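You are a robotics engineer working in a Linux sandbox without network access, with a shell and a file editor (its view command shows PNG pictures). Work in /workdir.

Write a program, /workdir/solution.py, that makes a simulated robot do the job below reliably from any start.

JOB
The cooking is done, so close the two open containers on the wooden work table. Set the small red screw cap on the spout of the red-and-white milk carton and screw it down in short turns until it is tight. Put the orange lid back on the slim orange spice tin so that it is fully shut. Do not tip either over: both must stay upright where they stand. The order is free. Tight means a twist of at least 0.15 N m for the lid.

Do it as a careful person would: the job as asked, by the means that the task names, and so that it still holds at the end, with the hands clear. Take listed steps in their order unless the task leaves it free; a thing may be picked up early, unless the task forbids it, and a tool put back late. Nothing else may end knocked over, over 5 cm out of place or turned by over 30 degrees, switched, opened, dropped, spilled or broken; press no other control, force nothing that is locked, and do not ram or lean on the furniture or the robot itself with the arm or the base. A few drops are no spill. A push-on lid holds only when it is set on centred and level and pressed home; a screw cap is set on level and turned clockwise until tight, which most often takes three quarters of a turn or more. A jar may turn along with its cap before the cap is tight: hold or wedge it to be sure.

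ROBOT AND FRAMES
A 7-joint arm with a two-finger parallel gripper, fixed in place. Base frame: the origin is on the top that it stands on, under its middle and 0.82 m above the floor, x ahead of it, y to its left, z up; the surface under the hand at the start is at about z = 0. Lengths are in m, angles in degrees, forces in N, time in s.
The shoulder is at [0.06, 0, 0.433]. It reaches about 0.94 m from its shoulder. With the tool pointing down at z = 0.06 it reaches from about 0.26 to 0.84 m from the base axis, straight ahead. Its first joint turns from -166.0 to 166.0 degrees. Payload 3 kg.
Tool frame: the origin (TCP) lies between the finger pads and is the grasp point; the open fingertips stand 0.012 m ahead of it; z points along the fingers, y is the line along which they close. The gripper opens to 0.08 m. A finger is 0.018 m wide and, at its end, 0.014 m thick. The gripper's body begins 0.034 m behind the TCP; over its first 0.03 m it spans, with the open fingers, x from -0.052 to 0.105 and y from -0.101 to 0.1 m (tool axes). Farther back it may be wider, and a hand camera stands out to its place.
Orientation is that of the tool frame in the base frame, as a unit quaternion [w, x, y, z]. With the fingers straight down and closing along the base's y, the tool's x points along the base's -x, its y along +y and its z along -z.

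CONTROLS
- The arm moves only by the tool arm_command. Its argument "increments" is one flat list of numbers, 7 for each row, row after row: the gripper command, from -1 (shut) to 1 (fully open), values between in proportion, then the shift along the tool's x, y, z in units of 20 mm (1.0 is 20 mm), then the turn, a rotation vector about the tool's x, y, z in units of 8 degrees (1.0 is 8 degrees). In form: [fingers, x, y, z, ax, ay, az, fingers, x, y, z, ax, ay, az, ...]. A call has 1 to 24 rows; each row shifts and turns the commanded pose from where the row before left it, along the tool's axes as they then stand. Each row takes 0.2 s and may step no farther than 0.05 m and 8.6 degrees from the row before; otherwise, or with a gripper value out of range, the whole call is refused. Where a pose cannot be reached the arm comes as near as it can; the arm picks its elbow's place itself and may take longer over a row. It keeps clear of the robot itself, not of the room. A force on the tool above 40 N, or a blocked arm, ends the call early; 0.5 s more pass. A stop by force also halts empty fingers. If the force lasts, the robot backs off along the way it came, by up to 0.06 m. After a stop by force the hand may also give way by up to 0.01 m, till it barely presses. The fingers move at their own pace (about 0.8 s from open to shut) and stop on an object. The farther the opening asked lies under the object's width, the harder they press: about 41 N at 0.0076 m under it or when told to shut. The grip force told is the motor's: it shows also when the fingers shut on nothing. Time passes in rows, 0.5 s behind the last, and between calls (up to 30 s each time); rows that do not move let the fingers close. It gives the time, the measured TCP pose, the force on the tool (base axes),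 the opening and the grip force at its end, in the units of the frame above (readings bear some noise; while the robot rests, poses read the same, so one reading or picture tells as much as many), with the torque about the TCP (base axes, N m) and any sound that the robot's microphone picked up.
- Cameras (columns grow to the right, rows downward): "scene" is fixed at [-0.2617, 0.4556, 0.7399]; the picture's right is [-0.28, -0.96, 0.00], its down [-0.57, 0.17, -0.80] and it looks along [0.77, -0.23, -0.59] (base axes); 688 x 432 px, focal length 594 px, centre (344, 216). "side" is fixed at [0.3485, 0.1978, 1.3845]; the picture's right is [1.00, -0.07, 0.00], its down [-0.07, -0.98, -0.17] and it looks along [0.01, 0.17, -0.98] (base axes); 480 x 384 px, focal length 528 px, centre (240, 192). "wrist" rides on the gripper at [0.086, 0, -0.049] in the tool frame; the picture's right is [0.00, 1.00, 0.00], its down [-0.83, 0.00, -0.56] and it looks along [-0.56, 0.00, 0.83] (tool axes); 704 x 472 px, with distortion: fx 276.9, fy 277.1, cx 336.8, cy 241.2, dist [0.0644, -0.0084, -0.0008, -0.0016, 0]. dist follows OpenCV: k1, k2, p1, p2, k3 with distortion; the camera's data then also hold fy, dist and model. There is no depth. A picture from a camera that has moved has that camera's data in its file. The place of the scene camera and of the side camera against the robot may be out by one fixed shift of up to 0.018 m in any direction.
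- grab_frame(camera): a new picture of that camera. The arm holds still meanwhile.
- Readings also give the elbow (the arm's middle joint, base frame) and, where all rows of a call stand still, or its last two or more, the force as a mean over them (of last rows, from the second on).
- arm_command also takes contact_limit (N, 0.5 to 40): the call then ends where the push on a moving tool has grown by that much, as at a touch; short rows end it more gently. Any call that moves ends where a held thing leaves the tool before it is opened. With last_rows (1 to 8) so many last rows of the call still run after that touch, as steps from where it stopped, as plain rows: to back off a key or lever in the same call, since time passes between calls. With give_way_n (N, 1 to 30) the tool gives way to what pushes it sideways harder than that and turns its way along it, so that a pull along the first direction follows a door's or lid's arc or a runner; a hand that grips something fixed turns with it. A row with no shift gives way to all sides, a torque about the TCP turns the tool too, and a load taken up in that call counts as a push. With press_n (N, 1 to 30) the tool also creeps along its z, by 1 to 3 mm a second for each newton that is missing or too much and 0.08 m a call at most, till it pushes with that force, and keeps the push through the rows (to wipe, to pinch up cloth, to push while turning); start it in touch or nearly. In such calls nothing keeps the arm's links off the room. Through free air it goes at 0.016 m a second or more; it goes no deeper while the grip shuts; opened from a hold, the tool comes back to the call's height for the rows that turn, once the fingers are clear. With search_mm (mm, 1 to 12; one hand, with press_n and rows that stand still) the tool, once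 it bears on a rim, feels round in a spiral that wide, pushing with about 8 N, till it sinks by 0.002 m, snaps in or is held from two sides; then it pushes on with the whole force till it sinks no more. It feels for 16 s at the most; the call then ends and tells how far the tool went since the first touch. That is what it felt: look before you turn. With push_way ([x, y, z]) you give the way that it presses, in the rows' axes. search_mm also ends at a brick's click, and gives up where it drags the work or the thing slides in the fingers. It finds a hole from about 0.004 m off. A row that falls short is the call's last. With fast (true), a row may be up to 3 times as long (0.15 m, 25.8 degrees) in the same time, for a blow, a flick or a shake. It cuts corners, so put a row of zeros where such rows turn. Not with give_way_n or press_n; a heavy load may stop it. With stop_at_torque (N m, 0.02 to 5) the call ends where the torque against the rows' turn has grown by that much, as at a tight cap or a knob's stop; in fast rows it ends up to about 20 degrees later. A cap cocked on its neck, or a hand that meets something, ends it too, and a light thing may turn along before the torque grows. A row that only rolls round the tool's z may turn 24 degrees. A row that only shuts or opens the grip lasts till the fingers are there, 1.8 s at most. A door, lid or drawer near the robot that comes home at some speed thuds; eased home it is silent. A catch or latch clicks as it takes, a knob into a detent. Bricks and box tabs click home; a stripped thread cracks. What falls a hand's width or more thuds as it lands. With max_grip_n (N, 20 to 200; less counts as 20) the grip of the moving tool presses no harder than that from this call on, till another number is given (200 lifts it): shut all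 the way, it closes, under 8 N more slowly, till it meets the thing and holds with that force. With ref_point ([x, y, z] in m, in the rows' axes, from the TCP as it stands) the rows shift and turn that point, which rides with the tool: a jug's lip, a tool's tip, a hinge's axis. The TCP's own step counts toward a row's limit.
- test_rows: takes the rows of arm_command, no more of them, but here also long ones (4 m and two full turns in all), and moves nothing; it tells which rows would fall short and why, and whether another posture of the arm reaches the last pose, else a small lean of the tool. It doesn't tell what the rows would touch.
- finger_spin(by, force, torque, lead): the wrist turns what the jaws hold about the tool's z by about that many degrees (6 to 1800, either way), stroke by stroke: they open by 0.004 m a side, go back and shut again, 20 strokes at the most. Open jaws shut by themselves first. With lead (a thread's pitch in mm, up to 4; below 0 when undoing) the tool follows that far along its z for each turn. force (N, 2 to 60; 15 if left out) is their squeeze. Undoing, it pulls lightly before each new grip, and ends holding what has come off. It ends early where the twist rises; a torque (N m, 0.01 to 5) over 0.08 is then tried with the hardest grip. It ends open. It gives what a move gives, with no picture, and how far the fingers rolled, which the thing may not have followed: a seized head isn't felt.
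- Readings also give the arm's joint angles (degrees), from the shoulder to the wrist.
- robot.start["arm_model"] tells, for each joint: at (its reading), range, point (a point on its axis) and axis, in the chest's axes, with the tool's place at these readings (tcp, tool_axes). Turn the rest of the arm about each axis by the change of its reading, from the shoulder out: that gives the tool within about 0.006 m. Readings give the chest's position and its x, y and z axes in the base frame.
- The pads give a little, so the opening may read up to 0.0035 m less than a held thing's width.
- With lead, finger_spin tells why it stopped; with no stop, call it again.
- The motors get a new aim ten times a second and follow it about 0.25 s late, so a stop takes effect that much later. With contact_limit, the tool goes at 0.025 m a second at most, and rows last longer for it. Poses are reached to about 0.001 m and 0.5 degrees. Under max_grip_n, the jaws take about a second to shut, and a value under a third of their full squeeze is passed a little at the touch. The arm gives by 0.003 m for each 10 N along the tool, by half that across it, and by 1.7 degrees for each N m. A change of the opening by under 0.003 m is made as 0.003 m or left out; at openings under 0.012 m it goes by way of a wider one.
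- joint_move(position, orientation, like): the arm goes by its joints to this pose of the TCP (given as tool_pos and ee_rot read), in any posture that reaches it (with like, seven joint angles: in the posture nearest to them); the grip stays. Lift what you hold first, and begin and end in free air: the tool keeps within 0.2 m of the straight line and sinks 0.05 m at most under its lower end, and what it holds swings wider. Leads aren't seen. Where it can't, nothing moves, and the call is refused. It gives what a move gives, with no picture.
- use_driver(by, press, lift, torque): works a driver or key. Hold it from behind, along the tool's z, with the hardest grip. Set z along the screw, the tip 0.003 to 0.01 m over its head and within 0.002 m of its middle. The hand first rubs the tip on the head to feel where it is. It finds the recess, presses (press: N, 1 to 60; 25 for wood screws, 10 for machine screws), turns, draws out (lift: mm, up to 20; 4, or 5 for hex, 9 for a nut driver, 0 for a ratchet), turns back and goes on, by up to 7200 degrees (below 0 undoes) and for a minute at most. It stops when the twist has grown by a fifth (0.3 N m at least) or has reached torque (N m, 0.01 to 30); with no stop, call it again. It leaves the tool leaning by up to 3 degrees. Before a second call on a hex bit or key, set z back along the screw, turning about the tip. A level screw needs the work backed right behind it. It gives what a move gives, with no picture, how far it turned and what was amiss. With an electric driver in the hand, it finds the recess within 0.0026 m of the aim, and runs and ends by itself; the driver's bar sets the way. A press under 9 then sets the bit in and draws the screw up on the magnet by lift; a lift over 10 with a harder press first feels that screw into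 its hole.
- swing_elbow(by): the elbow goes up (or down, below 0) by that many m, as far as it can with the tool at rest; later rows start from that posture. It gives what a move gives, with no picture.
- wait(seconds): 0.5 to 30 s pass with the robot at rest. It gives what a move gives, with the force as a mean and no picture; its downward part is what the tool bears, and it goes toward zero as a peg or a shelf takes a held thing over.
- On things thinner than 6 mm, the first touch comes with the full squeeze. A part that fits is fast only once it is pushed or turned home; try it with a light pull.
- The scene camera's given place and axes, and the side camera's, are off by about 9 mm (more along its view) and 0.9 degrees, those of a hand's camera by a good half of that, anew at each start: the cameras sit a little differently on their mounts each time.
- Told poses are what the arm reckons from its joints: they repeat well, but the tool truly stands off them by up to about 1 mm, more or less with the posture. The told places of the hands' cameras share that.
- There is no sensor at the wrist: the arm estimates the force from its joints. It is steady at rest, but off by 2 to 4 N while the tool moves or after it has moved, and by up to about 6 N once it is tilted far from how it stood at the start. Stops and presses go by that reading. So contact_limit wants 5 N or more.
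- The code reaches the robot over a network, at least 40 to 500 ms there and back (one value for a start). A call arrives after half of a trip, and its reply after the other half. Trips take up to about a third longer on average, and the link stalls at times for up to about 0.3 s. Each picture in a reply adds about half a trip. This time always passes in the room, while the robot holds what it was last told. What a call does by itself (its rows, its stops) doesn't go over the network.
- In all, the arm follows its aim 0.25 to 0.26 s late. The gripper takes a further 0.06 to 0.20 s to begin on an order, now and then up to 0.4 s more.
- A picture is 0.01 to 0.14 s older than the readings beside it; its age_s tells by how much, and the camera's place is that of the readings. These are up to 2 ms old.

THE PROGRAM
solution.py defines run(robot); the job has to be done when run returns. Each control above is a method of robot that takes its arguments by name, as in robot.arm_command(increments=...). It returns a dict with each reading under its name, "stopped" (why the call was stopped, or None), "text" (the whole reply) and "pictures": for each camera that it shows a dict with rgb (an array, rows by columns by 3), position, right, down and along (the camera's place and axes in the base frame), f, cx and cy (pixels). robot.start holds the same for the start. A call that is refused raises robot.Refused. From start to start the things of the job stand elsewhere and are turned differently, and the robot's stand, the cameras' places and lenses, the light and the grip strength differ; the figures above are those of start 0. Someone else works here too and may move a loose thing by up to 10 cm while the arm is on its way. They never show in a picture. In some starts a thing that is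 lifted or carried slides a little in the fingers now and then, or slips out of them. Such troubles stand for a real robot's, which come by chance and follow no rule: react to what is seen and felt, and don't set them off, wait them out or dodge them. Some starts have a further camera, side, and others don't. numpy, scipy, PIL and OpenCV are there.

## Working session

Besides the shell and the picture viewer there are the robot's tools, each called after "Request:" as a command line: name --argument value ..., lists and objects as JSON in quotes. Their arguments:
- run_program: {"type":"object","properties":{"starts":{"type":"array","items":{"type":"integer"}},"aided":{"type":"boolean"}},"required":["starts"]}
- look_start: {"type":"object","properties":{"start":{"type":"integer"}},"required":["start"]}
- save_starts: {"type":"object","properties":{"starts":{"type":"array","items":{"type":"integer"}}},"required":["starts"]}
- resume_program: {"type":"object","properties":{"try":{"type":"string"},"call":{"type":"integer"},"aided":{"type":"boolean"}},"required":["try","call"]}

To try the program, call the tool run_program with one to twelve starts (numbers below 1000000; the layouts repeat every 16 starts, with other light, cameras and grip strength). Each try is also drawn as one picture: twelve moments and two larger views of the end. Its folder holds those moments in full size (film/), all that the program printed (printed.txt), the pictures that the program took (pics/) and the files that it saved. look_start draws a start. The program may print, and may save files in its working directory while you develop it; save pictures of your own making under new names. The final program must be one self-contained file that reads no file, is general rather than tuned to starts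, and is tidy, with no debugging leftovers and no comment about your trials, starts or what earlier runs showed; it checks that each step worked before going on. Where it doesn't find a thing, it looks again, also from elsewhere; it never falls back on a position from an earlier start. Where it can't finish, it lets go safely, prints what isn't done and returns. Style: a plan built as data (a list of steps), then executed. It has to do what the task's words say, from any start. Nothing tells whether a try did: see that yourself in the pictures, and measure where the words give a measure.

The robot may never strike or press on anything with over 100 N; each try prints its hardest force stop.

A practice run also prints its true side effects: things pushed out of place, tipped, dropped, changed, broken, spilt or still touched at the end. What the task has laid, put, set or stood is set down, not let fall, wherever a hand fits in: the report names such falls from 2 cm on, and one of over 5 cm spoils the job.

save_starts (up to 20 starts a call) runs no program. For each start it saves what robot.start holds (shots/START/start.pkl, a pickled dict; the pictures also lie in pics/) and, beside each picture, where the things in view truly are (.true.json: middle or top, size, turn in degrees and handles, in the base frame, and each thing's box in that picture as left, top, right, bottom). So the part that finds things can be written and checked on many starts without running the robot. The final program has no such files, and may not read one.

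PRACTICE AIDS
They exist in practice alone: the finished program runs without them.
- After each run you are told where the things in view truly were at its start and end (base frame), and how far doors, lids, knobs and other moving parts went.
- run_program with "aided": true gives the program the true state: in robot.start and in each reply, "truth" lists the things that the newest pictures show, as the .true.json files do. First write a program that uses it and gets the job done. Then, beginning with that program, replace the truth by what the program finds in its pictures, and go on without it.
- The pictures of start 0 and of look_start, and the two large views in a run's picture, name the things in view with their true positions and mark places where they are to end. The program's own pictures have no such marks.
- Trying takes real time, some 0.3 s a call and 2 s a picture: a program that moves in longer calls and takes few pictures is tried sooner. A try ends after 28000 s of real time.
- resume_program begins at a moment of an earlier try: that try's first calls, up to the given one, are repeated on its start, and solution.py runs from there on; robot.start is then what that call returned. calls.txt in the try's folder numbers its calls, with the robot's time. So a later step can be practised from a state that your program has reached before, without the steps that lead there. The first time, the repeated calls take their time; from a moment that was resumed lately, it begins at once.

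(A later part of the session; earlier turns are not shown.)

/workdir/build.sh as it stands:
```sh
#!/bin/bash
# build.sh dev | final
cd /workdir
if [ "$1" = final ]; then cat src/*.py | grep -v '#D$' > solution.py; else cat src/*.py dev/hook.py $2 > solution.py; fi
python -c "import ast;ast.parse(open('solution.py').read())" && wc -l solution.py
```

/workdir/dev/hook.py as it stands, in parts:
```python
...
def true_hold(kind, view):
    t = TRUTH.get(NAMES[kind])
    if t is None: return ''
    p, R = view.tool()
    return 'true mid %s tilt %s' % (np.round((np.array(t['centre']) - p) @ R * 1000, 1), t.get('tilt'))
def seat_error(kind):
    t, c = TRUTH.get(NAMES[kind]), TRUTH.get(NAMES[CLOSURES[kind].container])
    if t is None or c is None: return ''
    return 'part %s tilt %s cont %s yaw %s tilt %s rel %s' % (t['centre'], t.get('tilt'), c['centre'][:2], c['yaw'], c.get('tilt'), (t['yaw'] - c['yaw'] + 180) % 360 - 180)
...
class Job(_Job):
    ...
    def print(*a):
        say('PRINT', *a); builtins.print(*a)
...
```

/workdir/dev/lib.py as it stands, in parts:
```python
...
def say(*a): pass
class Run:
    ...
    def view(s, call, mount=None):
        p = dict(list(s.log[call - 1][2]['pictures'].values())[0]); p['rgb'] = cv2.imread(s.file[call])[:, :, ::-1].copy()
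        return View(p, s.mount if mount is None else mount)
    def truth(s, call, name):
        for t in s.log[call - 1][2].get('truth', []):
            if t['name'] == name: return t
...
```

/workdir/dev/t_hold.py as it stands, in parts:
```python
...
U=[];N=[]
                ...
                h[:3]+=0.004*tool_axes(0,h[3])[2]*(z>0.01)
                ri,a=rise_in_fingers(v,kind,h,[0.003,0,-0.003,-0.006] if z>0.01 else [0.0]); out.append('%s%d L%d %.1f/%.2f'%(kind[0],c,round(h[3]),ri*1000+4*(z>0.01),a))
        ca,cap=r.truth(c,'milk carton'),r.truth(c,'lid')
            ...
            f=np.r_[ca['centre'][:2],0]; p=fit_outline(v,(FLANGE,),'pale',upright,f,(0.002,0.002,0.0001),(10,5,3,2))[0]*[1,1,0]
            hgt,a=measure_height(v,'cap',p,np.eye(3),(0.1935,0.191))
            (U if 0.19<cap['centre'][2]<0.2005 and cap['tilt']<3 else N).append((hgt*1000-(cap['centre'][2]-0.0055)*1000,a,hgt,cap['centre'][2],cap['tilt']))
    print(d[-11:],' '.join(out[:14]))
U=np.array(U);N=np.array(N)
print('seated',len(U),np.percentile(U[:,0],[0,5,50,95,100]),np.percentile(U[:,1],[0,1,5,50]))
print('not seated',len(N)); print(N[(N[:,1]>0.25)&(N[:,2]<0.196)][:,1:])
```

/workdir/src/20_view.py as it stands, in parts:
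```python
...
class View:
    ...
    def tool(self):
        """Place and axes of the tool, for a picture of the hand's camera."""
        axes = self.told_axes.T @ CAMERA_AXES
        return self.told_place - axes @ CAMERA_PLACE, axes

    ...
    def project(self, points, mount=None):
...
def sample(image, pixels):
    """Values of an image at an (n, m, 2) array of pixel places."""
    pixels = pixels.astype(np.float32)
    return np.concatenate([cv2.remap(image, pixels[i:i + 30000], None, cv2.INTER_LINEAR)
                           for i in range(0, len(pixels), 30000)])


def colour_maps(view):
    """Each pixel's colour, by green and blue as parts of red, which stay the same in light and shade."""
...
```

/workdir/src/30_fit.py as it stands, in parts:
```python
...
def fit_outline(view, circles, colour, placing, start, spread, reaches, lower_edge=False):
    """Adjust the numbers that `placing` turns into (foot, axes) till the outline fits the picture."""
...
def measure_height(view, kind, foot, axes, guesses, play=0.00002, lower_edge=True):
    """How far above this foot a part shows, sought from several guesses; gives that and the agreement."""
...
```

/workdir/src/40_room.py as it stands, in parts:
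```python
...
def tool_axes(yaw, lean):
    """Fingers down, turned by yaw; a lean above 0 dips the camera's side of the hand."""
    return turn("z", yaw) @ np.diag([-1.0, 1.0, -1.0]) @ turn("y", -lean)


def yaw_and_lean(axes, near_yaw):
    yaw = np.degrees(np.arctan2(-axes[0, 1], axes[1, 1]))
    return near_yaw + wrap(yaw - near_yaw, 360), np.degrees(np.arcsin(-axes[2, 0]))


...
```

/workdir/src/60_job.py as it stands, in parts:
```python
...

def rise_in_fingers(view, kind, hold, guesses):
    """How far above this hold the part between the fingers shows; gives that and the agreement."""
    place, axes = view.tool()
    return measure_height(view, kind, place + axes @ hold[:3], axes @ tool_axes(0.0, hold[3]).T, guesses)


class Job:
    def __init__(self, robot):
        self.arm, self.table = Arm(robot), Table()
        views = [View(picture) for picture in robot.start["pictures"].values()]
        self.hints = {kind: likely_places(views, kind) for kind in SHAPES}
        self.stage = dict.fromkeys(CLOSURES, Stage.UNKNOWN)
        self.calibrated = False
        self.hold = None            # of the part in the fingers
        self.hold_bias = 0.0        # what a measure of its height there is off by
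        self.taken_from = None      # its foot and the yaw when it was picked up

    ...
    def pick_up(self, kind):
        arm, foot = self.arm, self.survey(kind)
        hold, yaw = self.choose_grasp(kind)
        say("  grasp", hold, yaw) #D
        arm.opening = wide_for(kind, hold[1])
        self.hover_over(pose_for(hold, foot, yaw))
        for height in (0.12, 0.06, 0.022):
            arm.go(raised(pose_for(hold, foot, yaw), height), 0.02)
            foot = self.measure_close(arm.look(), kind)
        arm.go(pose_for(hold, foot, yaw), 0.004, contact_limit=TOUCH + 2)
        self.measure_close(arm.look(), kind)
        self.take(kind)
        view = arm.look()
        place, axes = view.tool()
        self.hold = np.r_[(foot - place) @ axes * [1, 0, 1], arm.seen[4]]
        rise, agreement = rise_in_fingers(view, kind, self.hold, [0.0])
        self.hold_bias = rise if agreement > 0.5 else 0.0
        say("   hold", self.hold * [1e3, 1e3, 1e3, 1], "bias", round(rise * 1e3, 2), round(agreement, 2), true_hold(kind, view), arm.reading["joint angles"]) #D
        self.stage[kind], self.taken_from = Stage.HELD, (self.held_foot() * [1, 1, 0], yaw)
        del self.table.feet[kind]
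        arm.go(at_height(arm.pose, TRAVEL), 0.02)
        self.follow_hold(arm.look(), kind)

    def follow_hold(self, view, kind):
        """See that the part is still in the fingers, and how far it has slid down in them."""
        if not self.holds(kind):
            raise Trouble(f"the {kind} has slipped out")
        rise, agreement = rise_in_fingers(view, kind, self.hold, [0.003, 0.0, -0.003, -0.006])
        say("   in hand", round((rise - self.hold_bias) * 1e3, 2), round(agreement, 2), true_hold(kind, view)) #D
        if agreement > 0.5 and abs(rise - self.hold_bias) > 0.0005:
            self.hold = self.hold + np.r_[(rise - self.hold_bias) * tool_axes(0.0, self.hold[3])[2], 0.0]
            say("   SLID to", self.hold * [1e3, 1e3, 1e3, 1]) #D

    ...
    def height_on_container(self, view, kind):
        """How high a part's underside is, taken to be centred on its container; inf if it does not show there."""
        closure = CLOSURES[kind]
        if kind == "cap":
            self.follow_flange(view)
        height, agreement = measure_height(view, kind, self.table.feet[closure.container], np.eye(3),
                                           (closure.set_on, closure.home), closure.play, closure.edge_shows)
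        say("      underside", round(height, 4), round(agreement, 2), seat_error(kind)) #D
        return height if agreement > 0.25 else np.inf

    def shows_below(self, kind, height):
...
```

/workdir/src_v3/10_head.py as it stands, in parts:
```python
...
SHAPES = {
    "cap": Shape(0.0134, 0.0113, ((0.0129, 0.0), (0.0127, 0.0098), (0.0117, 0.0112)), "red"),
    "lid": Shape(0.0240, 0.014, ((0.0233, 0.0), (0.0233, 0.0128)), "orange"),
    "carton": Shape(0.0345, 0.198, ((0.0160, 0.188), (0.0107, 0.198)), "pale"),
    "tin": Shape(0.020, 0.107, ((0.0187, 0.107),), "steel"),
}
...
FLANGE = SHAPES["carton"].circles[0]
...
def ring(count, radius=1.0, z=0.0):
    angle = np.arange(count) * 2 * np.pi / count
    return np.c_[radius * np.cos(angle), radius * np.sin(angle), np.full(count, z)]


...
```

```bash
cd /workdir && python - <<'E'
import re
s=open('src/60_job.py').read()
s=s.replace('''    return measure_height(view, kind, place + axes @ hold[:3], axes @ tool_axes(0.0, hold[3]).T, guesses)
''','''    return measure_height(view, kind, place + axes @ hold[:3], axes @ tool_axes(0.0, hold[3]).T, guesses, 0.0002)
''')
s=s.replace('''        height, agreement = measure_height(view, kind, self.table.feet[closure.container], np.eye(3),
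                                           (closure.set_on, closure.home), closure.play, closure.edge_shows)
        say("      underside", round(height, 4), round(agreement, 2), seat_error(kind)) #D
        return height if agreement > 0.25 else np.inf
''','''        foot = self.table.feet[closure.container]
        height, agreement = measure_height(view, kind, foot, np.eye(3), (closure.set_on, closure.home),
                                           closure.play, closure.edge_shows)
        core = view.project(foot + ring(12, 0.006, height + 0.003))
        coloured = sample(colour_maps(view)[SHAPES[kind].colour], core[None]).mean()
        say("      underside", round(height, 4), round(agreement, 2), round(coloured, 2), seat_error(kind)) #D
        return height if agreement > 0.25 and coloured > 0.5 else np.inf
''')
open('src/60_job.py','w').write(s)
s=open('dev/t_hold.py').read()
s=s.replace("a,hgt,cap['centre'][2],cap['tilt']))","a,hgt,cap['centre'][2],cap['tilt'],sample(colour_maps(v)['red'],v.project(p+ring(12,0.006,hgt+0.003))[None]).mean()))")
s=s.replace("print('not seated'","print('colour',np.percentile(U[:,5],[0,1,5,50]));print('not seated'")
open('dev/t_hold.py','w').write(s)
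E
head -30 dev/lib.py; ./build.sh dev; time python dev/t_hold.py
```

```text
import pickle, glob, sys, os
src = ''.join(open(f).read() for f in sorted(glob.glob('/workdir/src/*.py')))
exec(src)
np.set_printoptions(precision=4, suppress=True, linewidth=200)
def say(*a): pass
class Run:
    def __init__(s, name):
        s.dir = name if name.startswith('/') else glob.glob('/workdir/runs/%s*' % name)[0]
        d = pickle.load(open(s.dir + '/log.pkl', 'rb')); s.__dict__.update(d)
        files = sorted((f for f in glob.glob(s.dir + '/pics/*.png') if not os.path.basename(f).startswith('000')), key=lambda f: int(os.path.basename(f).split('_')[0]))
        calls = [i + 1 for i, (n, k, r) in enumerate(s.log) if r['pictures']]
        assert len(files) == len(calls), (len(files), len(calls))
        s.file = dict(zip(calls, files))
    def view(s, call, mount=None):
        p = dict(list(s.log[call - 1][2]['pictures'].values())[0]); p['rgb'] = cv2.imread(s.file[call])[:, :, ::-1].copy()
        return View(p, s.mount if mount is None else mount)
    def truth(s, call, name):
        for t in s.log[call - 1][2].get('truth', []):
            if t['name'] == name: return t
if __name__ == '__main__':
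    r = Run(sys.argv[1]); cols, sc, box = sys.argv[2:5]
    os.system('rm -f /workdir/v/a.png')
    ims = []
    for c in map(int, sys.argv[5:]):
        im = cv2.imread(r.file[c])
        if box != 'all':
            x0, y0, x1, y1 = map(int, box.split(',')); im = im[y0:y1, x0:x1]
        im = cv2.resize(im, None, fx=float(sc), fy=float(sc), interpolation=cv2.INTER_CUBIC if float(sc) > 1 else cv2.INTER_AREA)
        if ims: im = cv2.resize(im, ims[0].shape[1::-1])
        cv2.putText(im, str(c), (3, 14), 0, 0.5, (0, 255, 0), 1); ims.append(im)
1300 solution.py
/016_start5 c43 L-8 -1.8/0.93 c45 L-8 -0.9/0.74 c49 L-10 -0.8/0.80 c50 L-10 -0.8/0.80 c52 L-10 -0.9/0.80 c54 L-10 0.6/0.76 c55 L-10 0.7/0.78 c58 L-8 -0.4/0.81 c60 L-8 -0.5/0.40 c71 L-8 -1.6/0.44 c82 L-8 -1.0/0.60 c93 L-8 0.1/0.43 c100 L-8 -1.0/0.52 c107 L-8 -0.3/0.40
/016_start6 c65 L25 -0.4/0.83 c67 L25 -0.0/0.86 l284 L0 0.9/0.56 l286 L0 0.5/0.79 l299 L0 0.3/0.87 l300 L0 0.1/0.95 l311 L0 1.3/0.76
/020_start0 c46 L25 -0.5/0.86 c48 L25 -0.7/1.00 c50 L25 -0.6/1.00 c52 L25 -0.2/1.00 l240 L20 -0.1/0.85 l242 L20 -1.1/0.87 l244 L20 0.1/0.79 l246 L20 -0.8/0.92
020_start14 c37 L0 -2.2/0.76 c39 L0 -0.9/0.88 c42 L0 -1.1/0.76 c43 L0 -1.2/0.71 c45 L0 -1.1/0.95 l222 L14 -0.6/0.82 l224 L14 -0.9/0.85 l226 L14 0.5/0.41 l228 L14 0.2/0.67 l239 L14 0.5/0.56 l250 L14 0.5/0.62 l261 L14 0.5/0.51 l274 L14 0.7/0.64 l289 L14 0.0/0.64
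/020_start4 c39 L-8 -0.6/0.83 c41 L-8 -1.0/0.66 c43 L-8 -0.2/0.88 c45 L-8 0.0/0.56 l200 L0 -0.2/0.77 l202 L0 -0.4/0.92 l204 L0 0.3/0.90 l206 L0 0.4/0.87
/020_start5 c37 L8 -1.3/0.72 c39 L8 -0.6/0.70 c41 L8 -0.2/0.77 c43 L8 -0.1/0.72
023_start14 c37 L0 -1.3/0.69 c39 L0 -0.4/0.81 c42 L0 -1.1/0.90 c43 L0 -0.4/1.00 c45 L0 -0.8/0.93 l262 L14 0.3/0.77 l264 L14 -0.2/0.72 l266 L14 0.8/0.41 l268 L14 -0.2/0.62
023_start15 c46 L25 -0.2/0.58 c48 L25 -0.7/0.79 c50 L25 -0.2/0.77 c52 L25 -0.1/0.86 l224 L0 -1.2/0.71 l226 L0 -1.0/1.00 l228 L0 -0.8/0.87 l230 L0 -0.7/0.92
/023_start5 c37 L8 -1.1/0.77 c39 L8 -0.5/1.00 c41 L8 -0.8/0.79 c43 L8 0.4/0.91 l235 L0 0.2/0.56 l237 L0 -0.4/0.87 l239 L0 0.0/0.95 l241 L0 0.7/0.79
/023_start7 c37 L-25 -1.6/0.75 c39 L-25 -1.9/0.72 c41 L-25 0.2/0.38 c43 L-25 -1.2/0.65 l219 L0 0.0/0.63 l221 L0 -0.2/1.00 l223 L0 0.6/0.84 l225 L0 -0.0/0.89
seated 230 [-1.4299 -0.8586 -0.4958  1.5169  2.3572] [0.1905 0.4831 0.6774 0.8571]
colour [0.4512 0.4874 0.6937 0.9476]
not seated 80
[[ 0.5238  0.1919  0.006   0.      0.    ]
 [ 0.3333  0.1908  0.006   0.      0.    ]
 [ 0.4286  0.1931  0.241   0.      0.    ]
 [ 0.3571  0.1932  0.242   0.      0.    ]
 [ 0.4762  0.1931  0.241   0.      0.    ]
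 [ 0.7381  0.1958  0.204   0.      0.7867]
 [ 0.7381  0.1959  0.204   0.      0.7909]
 [ 0.4762  0.193   0.241   0.      0.    ]
 [ 0.5714  0.1931  0.241   0.      0.    ]
 [ 0.7381  0.1955  0.204   0.      0.7953]
 [ 0.7143  0.1955  0.204   0.      0.8053]
 [ 0.4524  0.1928  0.242   0.      0.    ]
 [ 0.5     0.1933  0.241   0.      0.    ]
 [ 0.381   0.193   0.241   0.      0.    ]
 [ 0.5238  0.1933  0.241   0.      0.    ]
 [ 0.3721  0.1908  0.24    5.      0.    ]
 [ 0.3571  0.1919  0.006   0.      0.    ]
 [ 0.3721  0.1914  0.006   0.      0.    ]
 [ 0.3488  0.1904  0.243   0.      0.    ]
 [ 0.2791  0.1899  0.209  10.      0.    ]
 [ 0.3023  0.1899  0.209  10.      0.    ]
 [ 0.6279  0.195   0.201   0.      1.    ]
 [ 0.3095  0.192   0.006   0.      0.    ]
 [ 0.3953  0.191   0.006   0.      0.    ]
 [ 0.381   0.1923  0.243   0.      0.    ]
 [ 0.3415  0.1921  0.209  10.      0.5259]
 [ 0.381   0.1931  0.244   0.      0.    ]
 [ 0.5     0.192   0.006   0.      0.    ]
 [ 0.2857  0.1913  0.006   0.      0.    ]
 [ 0.3953  0.1919  0.238   1.      0.    ]
 [ 0.3095  0.192   0.006   0.      0.    ]
 [ 0.3333  0.1913  0.006   0.      0.    ]
 [ 0.4524  0.1921  0.244   0.      0.    ]
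 [ 0.2857  0.1922  0.006   0.      0.    ]
 [ 0.4524  0.191   0.006   0.      0.    ]
 [ 0.3721  0.1909  0.245   0.      0.    ]
 [ 0.5     0.192   0.006   0.      0.    ]
 [ 0.3095  0.1918  0.006   0.      0.    ]
 [ 0.4524  0.1917  0.241   0.      0.    ]
 [ 0.381   0.1918  0.006   0.      0.    ]
 [ 0.3488  0.1913  0.006   0.      0.    ]
 [ 0.775   0.1958  0.202   0.      1.    ]]
real	0m32.912s
user	0m28.915s
sys	0m4.011s
```

```bash
cd /workdir && python - <<'E'
s=open('src/60_job.py').read()
s=s.replace('''def rise_in_fingers(view, kind, hold, guesses):
    """How far above this hold the part between the fingers shows; gives that and the agreement."""
    place, axes = view.tool()
    return measure_height(view, kind, place + axes @ hold[:3], axes @ tool_axes(0.0, hold[3]).T, guesses, 0.0002)
''','''def rise_in_fingers(view, kind, hold):
    """How far above this hold the part between the fingers shows; gives that and the agreement."""
    place, axes = view.tool()
    return measure_height(view, kind, place + axes @ hold[:3], axes @ tool_axes(0.0, hold[3]).T,
                          (0.003, 0.0, -0.003, -0.006), 0.0002)
''')
s=s.replace('''        self.hold_bias = 0.0        # what a measure of its height there is off by
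''','')
s=s.replace('''        rise, agreement = rise_in_fingers(view, kind, self.hold, [0.0])
        self.hold_bias = rise if agreement > 0.5 else 0.0
        say("   hold", self.hold * [1e3, 1e3, 1e3, 1], "bias", round(rise * 1e3, 2), round(agreement, 2), true_hold(kind, view), arm.reading["joint angles"]) #D
''','''        say("   hold", self.hold * [1e3, 1e3, 1e3, 1], true_hold(kind, view), arm.reading["joint angles"]) #D
''')
s=s.replace('''        rise, agreement = rise_in_fingers(view, kind, self.hold, [0.003, 0.0, -0.003, -0.006])
        say("   in hand", round((rise - self.hold_bias) * 1e3, 2), round(agreement, 2), true_hold(kind, view)) #D
        if agreement > 0.5 and abs(rise - self.hold_bias) > 0.0005:
            self.hold = self.hold + np.r_[(rise - self.hold_bias) * tool_axes(0.0, self.hold[3])[2], 0.0]
''','''        rise, agreement = rise_in_fingers(view, kind, self.hold)
        say("   in hand", round(rise * 1e3, 2), round(agreement, 2), true_hold(kind, view)) #D
        if agreement > 0.45 and abs(rise) > 0.0015:
            self.hold = self.hold + np.r_[rise * tool_axes(0.0, self.hold[3])[2], 0.0]
''')
s=s.replace('''        height, agreement = measure_height(view, kind, foot, np.eye(3), (closure.set_on, closure.home),
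                                           closure.play, closure.edge_shows)
''','''        guesses = (SHAPES[closure.container].height, closure.set_on, closure.home)
        height, agreement = measure_height(view, kind, foot, np.eye(3), guesses, closure.play, closure.edge_shows)
''')
s=s.replace("coloured > 0.5 else","coloured > 0.3 else")
open('src/60_job.py','w').write(s)
s=open('dev/t_hold.py').read()
s=s.replace("rise_in_fingers(v,kind,h,[0.003,0,-0.003,-0.006] if z>0.01 else [0.0])","rise_in_fingers(v,kind,h)")
s=s.replace("(0.1935,0.191)","(0.198,0.1935,0.191)").replace("(N[:,2]<0.196)]","(N[:,2]<0.196)&(N[:,5]>0.3)]")
s=s.replace("    print(d[-11:],' '.join(out[:14]))\n","")
open('dev/t_hold.py','w').write(s)
E
./build.sh dev; time python dev/t_hold.py
```

```text
1298 solution.py
seated 230 [-1.4127 -0.8586 -0.4958  1.5169  8.0144] [0.1905 0.4831 0.6774 0.8571]
colour [0.4038 0.472  0.6888 0.9476]
not seated 80
[[ 0.7381  0.1958  0.204   0.      0.7885]
 [ 0.7381  0.1959  0.204   0.      0.7909]
 [ 0.7381  0.1955  0.204   0.      0.7953]
 [ 0.7143  0.1955  0.204   0.      0.8053]
 [ 0.6279  0.195   0.201   0.      1.    ]
 [ 0.3415  0.1921  0.209  10.      0.5259]
 [ 0.775   0.1958  0.202   0.      1.    ]]
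real	0m35.409s
user	0m30.577s
sys	0m4.923s
```

```bash
cd /workdir && cat > dev/t_h2.py <<'E'
import sys; sys.path.insert(0,'/workdir/dev')
from lib import *
for d in sorted(glob.glob('/workdir/runs/02[03]*')+['/workdir/runs/016_start5','/workdir/runs/016_start6']):
    r=Run(d)
    for c in r.file:
        ca,cap=r.truth(c,'milk carton'),r.truth(c,'lid')
        if ca and cap and 0.2005<cap['centre'][2]<0.206 and cap['tilt']<3:
            v=r.view(c)
            f=np.r_[ca['centre'][:2],0]; p=fit_outline(v,(FLANGE,),'pale',upright,f,(0.002,0.002,0.0001),(10,5,3,2))[0]*[1,1,0]
            print(d[-11:],c,cap['centre'],ca['centre'],p,measure_height(v,'cap',p,np.eye(3),(0.198,0.1935,0.191)),yaw_and_lean(v.tool()[1],0))
E
python dev/t_h2.py
```

```text
/016_start5 68 [0.197, 0.323, 0.204] [0.197, 0.322, 0.099] [ 0.1973  0.3219 -0.    ] (np.float64(0.19912954293936427), np.float64(0.9285714285714286)) (np.float64(113.52883505561482), np.float64(-8.094606570865135))
/016_start5 69 [0.197, 0.323, 0.204] [0.197, 0.322, 0.099] [ 0.1973  0.3219 -0.    ] (np.float64(0.19918693147976774), np.float64(0.9047619047619048)) (np.float64(113.52883504186332), np.float64(-8.094607491752459))
/016_start5 79 [0.197, 0.324, 0.204] [0.197, 0.322, 0.099] [ 0.1971  0.3217 -0.    ] (np.float64(0.19998287572818849), np.float64(0.8809523809523809)) (np.float64(113.54377392307367), np.float64(-8.098342790522842))
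/016_start5 80 [0.197, 0.324, 0.204] [0.197, 0.322, 0.099] [ 0.1971  0.3217 -0.    ] (np.float64(0.19992558616982392), np.float64(0.8571428571428571)) (np.float64(113.54377392307367), np.float64(-8.098342790522842))
/016_start5 90 [0.198, 0.321, 0.204] [0.197, 0.322, 0.099] [ 0.1973  0.3217 -0.    ] (np.float64(0.1958405596302995), np.float64(0.7380952380952381)) (np.float64(113.54818544453133), np.float64(-8.101052067126076))
/016_start5 91 [0.198, 0.321, 0.204] [0.197, 0.322, 0.099] [ 0.1974  0.3217 -0.    ] (np.float64(0.19588771452929288), np.float64(0.7380952380952381)) (np.float64(113.54938762572613), np.float64(-8.102585702654233))
/016_start5 97 [0.196, 0.325, 0.204] [0.197, 0.322, 0.099] [ 0.1971  0.3217 -0.    ] (np.float64(0.20167380849796215), np.float64(0.8571428571428571)) (np.float64(113.53994822971214), np.float64(-8.095600636663395))
/016_start5 98 [0.196, 0.325, 0.204] [0.197, 0.322, 0.099] [ 0.1971  0.3217 -0.    ] (np.float64(0.20167921390808824), np.float64(0.8095238095238095)) (np.float64(113.54280419283702), np.float64(-8.101034526515722))
/016_start5 104 [0.198, 0.32, 0.204] [0.197, 0.322, 0.099] [ 0.1975  0.3214 -0.    ] (np.float64(0.19553419050280202), np.float64(0.7380952380952381)) (np.float64(113.5332090196531), np.float64(-8.092234678822829))
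/016_start5 105 [0.198, 0.32, 0.204] [0.197, 0.322, 0.099] [ 0.1975  0.3214 -0.    ] (np.float64(0.1954776058288877), np.float64(0.7142857142857143)) (np.float64(113.53205951969511), np.float64(-8.090690506905045))
/016_start5 113 [0.196, 0.323, 0.204] [0.197, 0.322, 0.099] [ 0.197   0.3217 -0.    ] (np.float64(0.19882642900908587), np.float64(0.5952380952380952)) (np.float64(113.54219898085194), np.float64(-8.095590202461933))
/016_start5 114 [0.196, 0.323, 0.204] [0.197, 0.322, 0.099] [ 0.1971  0.3217 -0.    ] (np.float64(0.19889754065822934), np.float64(0.6190476190476191)) (np.float64(113.53774503362956), np.float64(-8.089008341560334))
/016_start5 120 [0.198, 0.323, 0.204] [0.197, 0.322, 0.099] [0.1972 0.3217 0.    ] (np.float64(0.19882440710224256), np.float64(0.19047619047619047)) (np.float64(113.53654450822472), np.float64(-8.104883754353406))
/016_start5 121 [0.198, 0.323, 0.204] [0.197, 0.322, 0.099] [0.1972 0.3218 0.    ] (np.float64(0.19880431770710733), np.float64(0.19047619047619047)) (np.float64(113.53654450822472), np.float64(-8.104883754353406))
/016_start5 170 [0.197, 0.322, 0.204] [0.197, 0.322, 0.099] [ 0.1974  0.3216 -0.    ] (np.float64(0.19844581847256865), np.float64(0.8809523809523809)) (np.float64(113.35139329900363), np.float64(-7.84023725857827))
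/020_start0 60 [0.311, 0.221, 0.201] [0.311, 0.22, 0.099] [0.3107 0.2209 0.    ] (np.float64(0.19500777685439089), np.float64(0.627906976744186)) (np.float64(100.44459184654909), np.float64(25.18077694120165))
020_start14 51 [0.561, 0.489, 0.202] [0.561, 0.489, 0.099] [ 0.5608  0.4878 -0.    ] (np.float64(0.19608558656298608), np.float64(0.9047619047619048)) (np.float64(66.04506833184166), np.float64(0.19125944805043324))
/020_start4 51 [0.188, 0.257, 0.202] [0.188, 0.256, 0.099] [0.1881 0.256  0.    ] (np.float64(0.19687362858316798), np.float64(0.8809523809523809)) (np.float64(78.66072982560212), np.float64(-7.767776364705337))
023_start14 51 [0.561, 0.489, 0.202] [0.561, 0.489, 0.099] [ 0.5612  0.4885 -0.    ] (np.float64(0.1971364598970451), np.float64(0.8809523809523809)) (np.float64(70.81234466876731), np.float64(-0.10933211067877517))
023_start15 58 [0.316, 0.234, 0.203] [0.317, 0.233, 0.099] [ 0.3163  0.2325 -0.    ] (np.float64(0.19682207594034798), np.float64(0.7209302325581395)) (np.float64(81.16502520589091), np.float64(25.081650674873035))
/023_start7 49 [0.311, 0.224, 0.202] [0.311, 0.223, 0.099] [ 0.3112  0.2233 -0.    ] (np.float64(0.19579952779014081), np.float64(0.775)) (np.float64(65.63949804525274), np.float64(-25.064215639284335))
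```

Request:
run_program --starts '[0,1,3,9,11,12]' --aided true

```text
start 0: the program ran to its end; ended at 255 s after 267 calls; force stops 0; side effects: none; picture: runs/024_start0/film.png
truly, at the start (base frame, m): milk carton middle [0.311, 0.219, 0.099], turned -156.0 degrees; cinnamon tin middle [0.445, 0.582, 0.054], turned -165.0 degrees; glazed bowl middle [0.47, 0.166, 0.025], turned -42.0 degrees; green-banded coffee cup middle [0.574, 0.239, 0.029], turned 165.0 degrees; lid middle [0.375, 0.262, 0.006], turned 135.0 degrees; coffee mill wheel middle [0.633, -0.082, 0.183], turned to 0.0 degrees (shut 0.0, open 360.0); unshelled almond middle [0.366, 0.082, 0.015], turned -131.0 degrees; unshelled almond middle [0.389, 0.06, 0.015], turned -137.0 degrees; unshelled almond middle [0.418, 0.034, 0.015], turned -135.0 degrees; chocolate box middle [0.689, 0.385, 0.05], turned -127.0 degrees; unshelled almond middle [0.331, 0.048, 0.015], turned -131.0 degrees; unshelled almond middle [0.358, 0.024, 0.015], turned -145.0 degrees; almond basket middle [0.357, 0.025, 0.015], turned -135.0 degrees; unshelled almond middle [0.38, -0.001, 0.015], turned -131.0 degrees; cinnamon tin lid middle [0.453, 0.481, 0.007], turned 135.0 degrees; unshelled almond middle [0.299, 0.017, 0.015], turned -126.0 degrees
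truly, at the end (base frame, m): milk carton middle [0.307, 0.218, 0.099], turned -157.0 degrees; cinnamon tin middle [0.443, 0.58, 0.054], turned -165.0 degrees; cinnamon tin lid middle [0.443, 0.58, 0.103], turned 126.0 degrees; lid middle [0.307, 0.218, 0.196], turned 50.0 degrees; chocolate box middle [0.689, 0.385, 0.05], turned -127.0 degrees; noodle box middle [0.781, 0.463, 0.06], turned -141.0 degrees
truly, parts that move: coffee mill wheel turns from 0 (shut) to 360 (open) degrees: 0 at the start, 0 to 0 on the way, 0 at the end; left table drawer slides from 0 (shut) to 328 (open) mm: 0 at the start, 0 to 0 on the way, 0 at the end
Both containers are closed.

start 1: the program ran to its end; ended at 247 s after 267 calls; force stops 0; side effects: none; picture: runs/024_start1/film.png
truly, at the start (base frame, m): milk carton middle [0.229, 0.286, 0.099], turned 59.0 degrees; cinnamon tin middle [0.535, 0.547, 0.054], turned -53.0 degrees; cinnamon tin lid middle [0.453, 0.481, 0.007], turned 135.0 degrees
truly, at the end (base frame, m): milk carton middle [0.228, 0.281, 0.099], turned 59.0 degrees; cinnamon tin middle [0.534, 0.547, 0.054], turned -53.0 degrees; cinnamon tin lid middle [0.534, 0.547, 0.103], turned 113.0 degrees; chocolate box middle [0.689, 0.385, 0.05], turned -127.0 degrees; noodle box middle [0.781, 0.463, 0.06], turned -141.0 degrees; green-banded coffee cup middle [0.574, 0.239, 0.029], turned 165.0 degrees; lid middle [0.228, 0.281, 0.196], turned -9.0 degrees
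truly, parts that move: left table drawer slides from 0 (shut) to 328 (open) mm: 0 at the start, 0 to 0 on the way, 0 at the end
Both containers are closed.

start 3: the program ran to its end; ended at 302 s after 296 calls; force stops 0; side effects: none; picture: runs/024_start3/film.png
truly, at the start (base frame, m): milk carton middle [0.583, 0.389, 0.099], turned 117.0 degrees; cinnamon tin middle [0.498, 0.348, 0.054], turned -32.0 degrees
truly, at the end (base frame, m): milk carton middle [0.585, 0.387, 0.099], turned 118.0 degrees; cinnamon tin middle [0.497, 0.348, 0.054], turned -32.0 degrees; lid middle [0.585, 0.387, 0.196], turned -156.0 degrees; cinnamon tin lid middle [0.497, 0.348, 0.103], turned 168.0 degrees; chocolate box middle [0.654, 0.35, 0.05], turned -127.0 degrees; green-banded coffee cup middle [0.538, 0.204, 0.029], turned 165.0 degrees; glazed bowl middle [0.435, 0.131, 0.025], turned -42.0 degrees; noodle box middle [0.746, 0.428, 0.06], turned -141.0 degrees; brass weight middle [0.753, 0.209, 0.014], turned -135.0 degrees; brass weight middle [0.778, 0.233, 0.018], turned -135.0 degrees; brass weight middle [0.81, 0.265, 0.022], turned -135.0 degrees; left table drawer middle [0.429, 0.327, -0.13], slid to 0.0 (shut 0.0, open 0.328); unshelled almond middle [0.33, 0.047, 0.015], turned -131.0 degrees
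truly, parts that move: left table drawer slides from 0 (shut) to 328 (open) mm: 0 at the start, 0 to 0 on the way, 0 at the end
Both containers are closed.

start 9: the program ran to its end; ended at 209 s after 155 calls; force stops 0; side effects: none; picture: runs/024_start9/film.png
truly, at the start (base frame, m): milk carton middle [0.421, 0.284, 0.099], turned 86.0 degrees; cinnamon tin middle [0.53, 0.348, 0.054], turned 157.0 degrees; cinnamon tin lid middle [0.417, 0.445, 0.007], turned 135.0 degrees; lid middle [0.339, 0.226, 0.006], turned 135.0 degrees
truly, at the end (base frame, m): milk carton middle [0.421, 0.284, 0.099], turned 86.0 degrees; cinnamon tin middle [0.529, 0.347, 0.054], turned 157.0 degrees; cinnamon tin lid middle [0.529, 0.347, 0.103], turned 82.0 degrees; chocolate box middle [0.654, 0.35, 0.05], turned -127.0 degrees; green-banded coffee cup middle [0.538, 0.204, 0.029], turned 165.0 degrees; noodle box middle [0.746, 0.428, 0.06], turned -141.0 degrees; lid middle [0.385, 0.203, 0.006], turned 59.0 degrees; glazed bowl middle [0.435, 0.131, 0.025], turned -42.0 degrees; brass weight middle [0.753, 0.209, 0.014], turned -135.0 degrees; brass weight middle [0.778, 0.233, 0.018], turned -135.0 degrees; brass weight middle [0.81, 0.265, 0.022], turned -135.0 degrees; brass weight middle [0.849, 0.304, 0.03], turned -135.0 degrees
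truly, parts that move: coffee mill wheel turns from 0 (shut) to 360 (open) degrees: 0 at the start, 0 to 0 on the way, 0 at the end
Could not set the cap on the spout: the arm did not get there: stopped in row 1: the held thing left the tool; the commanded pose is now the measured one
Could not pick up the cap: there is no room for the hand at the cap
Could not pick up the cap: there is no room for the hand at the cap
Could not pick up the cap: there is no room for the hand at the cap
Could not pick up the cap: there is no room for the hand at the cap
Could not pick up the cap: there is no room for the hand at the cap
Not done: pick up the cap; set the cap on the spout; screw the cap tight; check the cap

start 11: the program ran to its end; ended at 250 s after 286 calls; force stops 0; side effects: none; picture: runs/024_start11/film.png
truly, at the start (base frame, m): milk carton middle [0.385, 0.484, 0.099], turned -102.0 degrees; cinnamon tin middle [0.467, 0.427, 0.054], turned 126.0 degrees; unshelled almond middle [0.401, 0.117, 0.015], turned -131.0 degrees; unshelled almond middle [0.367, 0.083, 0.015], turned -131.0 degrees; unshelled almond middle [0.425, 0.095, 0.015], turned -137.0 degrees; unshelled almond middle [0.393, 0.059, 0.015], turned -145.0 degrees; unshelled almond middle [0.335, 0.052, 0.015], turned -126.0 degrees; unshelled almond middle [0.453, 0.069, 0.015], turned -135.0 degrees; glazed bowl middle [0.506, 0.202, 0.025], turned -42.0 degrees; almond basket middle [0.392, 0.06, 0.015], turned -135.0 degrees; unshelled almond middle [0.416, 0.034, 0.015], turned -131.0 degrees; unshelled almond middle [0.36, 0.026, 0.015], turned -143.0 degrees; unshelled almond middle [0.384, -0.001, 0.015], turned -143.0 degrees; lid middle [0.41,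 0.297, 0.006], turned 135.0 degrees; coffee mill wheel middle [0.669, -0.047, 0.183], turned to 0.0 degrees (shut 0.0, open 360.0); small clay dish middle [0.262, -0.035, 0.015], turned 135.0 degrees
truly, at the end (base frame, m): milk carton middle [0.383, 0.484, 0.099], turned -102.0 degrees; cinnamon tin middle [0.467, 0.427, 0.054], turned 126.0 degrees; lid middle [0.383, 0.484, 0.196], turned -145.0 degrees; cinnamon tin lid middle [0.467, 0.427, 0.103], turned 51.0 degrees; green-banded coffee cup middle [0.609, 0.275, 0.029], turned 165.0 degrees; glazed bowl middle [0.506, 0.202, 0.025], turned -42.0 degrees; chocolate box middle [0.725, 0.421, 0.05], turned -127.0 degrees; unshelled almond middle [0.401, 0.117, 0.015], turned -131.0 degrees; noodle box middle [0.817, 0.499, 0.06], turned -141.0 degrees; left table drawer middle [0.499, 0.398, -0.13], slid to 0.0 (shut 0.0, open 0.328); unshelled almond middle [0.425, 0.095, 0.015], turned -137.0 degrees
truly, parts that move: coffee mill wheel turns from 0 (shut) to 360 (open) degrees: 0 at the start, 0 to 0 on the way, 0 at the end; left table drawer slides from 0 (shut) to 328 (open) mm: 0 at the start, 0 to 0 on the way, 0 at the end
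Both containers are closed.

start 12: the program ran to its end; ended at 254 s after 307 calls; force stops 0; side effects: none; picture: runs/024_start12/film.png
truly, at the start (base frame, m): milk carton middle [0.372, 0.416, 0.099], turned 138.0 degrees; cinnamon tin middle [0.504, 0.651, 0.054], turned -52.0 degrees; glazed bowl middle [0.506, 0.202, 0.025], turned -42.0 degrees; unshelled almond middle [0.401, 0.117, 0.015], turned -131.0 degrees; lid middle [0.41, 0.297, 0.006], turned 135.0 degrees; unshelled almond middle [0.425, 0.095, 0.015], turned -137.0 degrees; unshelled almond middle [0.453, 0.069, 0.015], turned -135.0 degrees; unshelled almond middle [0.367, 0.083, 0.015], turned -131.0 degrees; unshelled almond middle [0.393, 0.059, 0.015], turned -145.0 degrees; green-banded coffee cup middle [0.609, 0.275, 0.029], turned 165.0 degrees; almond basket middle [0.392, 0.06, 0.015], turned -135.0 degrees; unshelled almond middle [0.416, 0.034, 0.015], turned -131.0 degrees; coffee mill wheel middle [0.669, -0.047, 0.183], turned to 0.0 degrees (shut 0.0, open 360.0); unshelled almond middle [0.335, 0.052, 0.015], turned -126.0 degrees; unshelled almond middle [0.36, 0.026, 0.015], turned -143.0 degrees; unshelled almond middle [0.384, -0.001, 0.015], turned -143.0 degrees
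truly, at the end (base frame, m): milk carton middle [0.37, 0.413, 0.099], turned 137.0 degrees; cinnamon tin middle [0.504, 0.651, 0.054], turned -53.0 degrees; cinnamon tin lid middle [0.504, 0.651, 0.103], turned 19.0 degrees; lid middle [0.37, 0.413, 0.196], turned -143.0 degrees; chocolate box middle [0.725, 0.421, 0.05], turned -127.0 degrees; noodle box middle [0.817, 0.499, 0.06], turned -141.0 degrees
truly, parts that move: coffee mill wheel turns from 0 (shut) to 360 (open) degrees: 0 at the start, 0 to 0 on the way, 0 at the end; left table drawer slides from 0 (shut) to 328 (open) mm: 0 at the start, 0 to 0 on the way, 0 at the end
Could not set the cap on the spout: the carton is no longer where it was
Both containers are closed.
```

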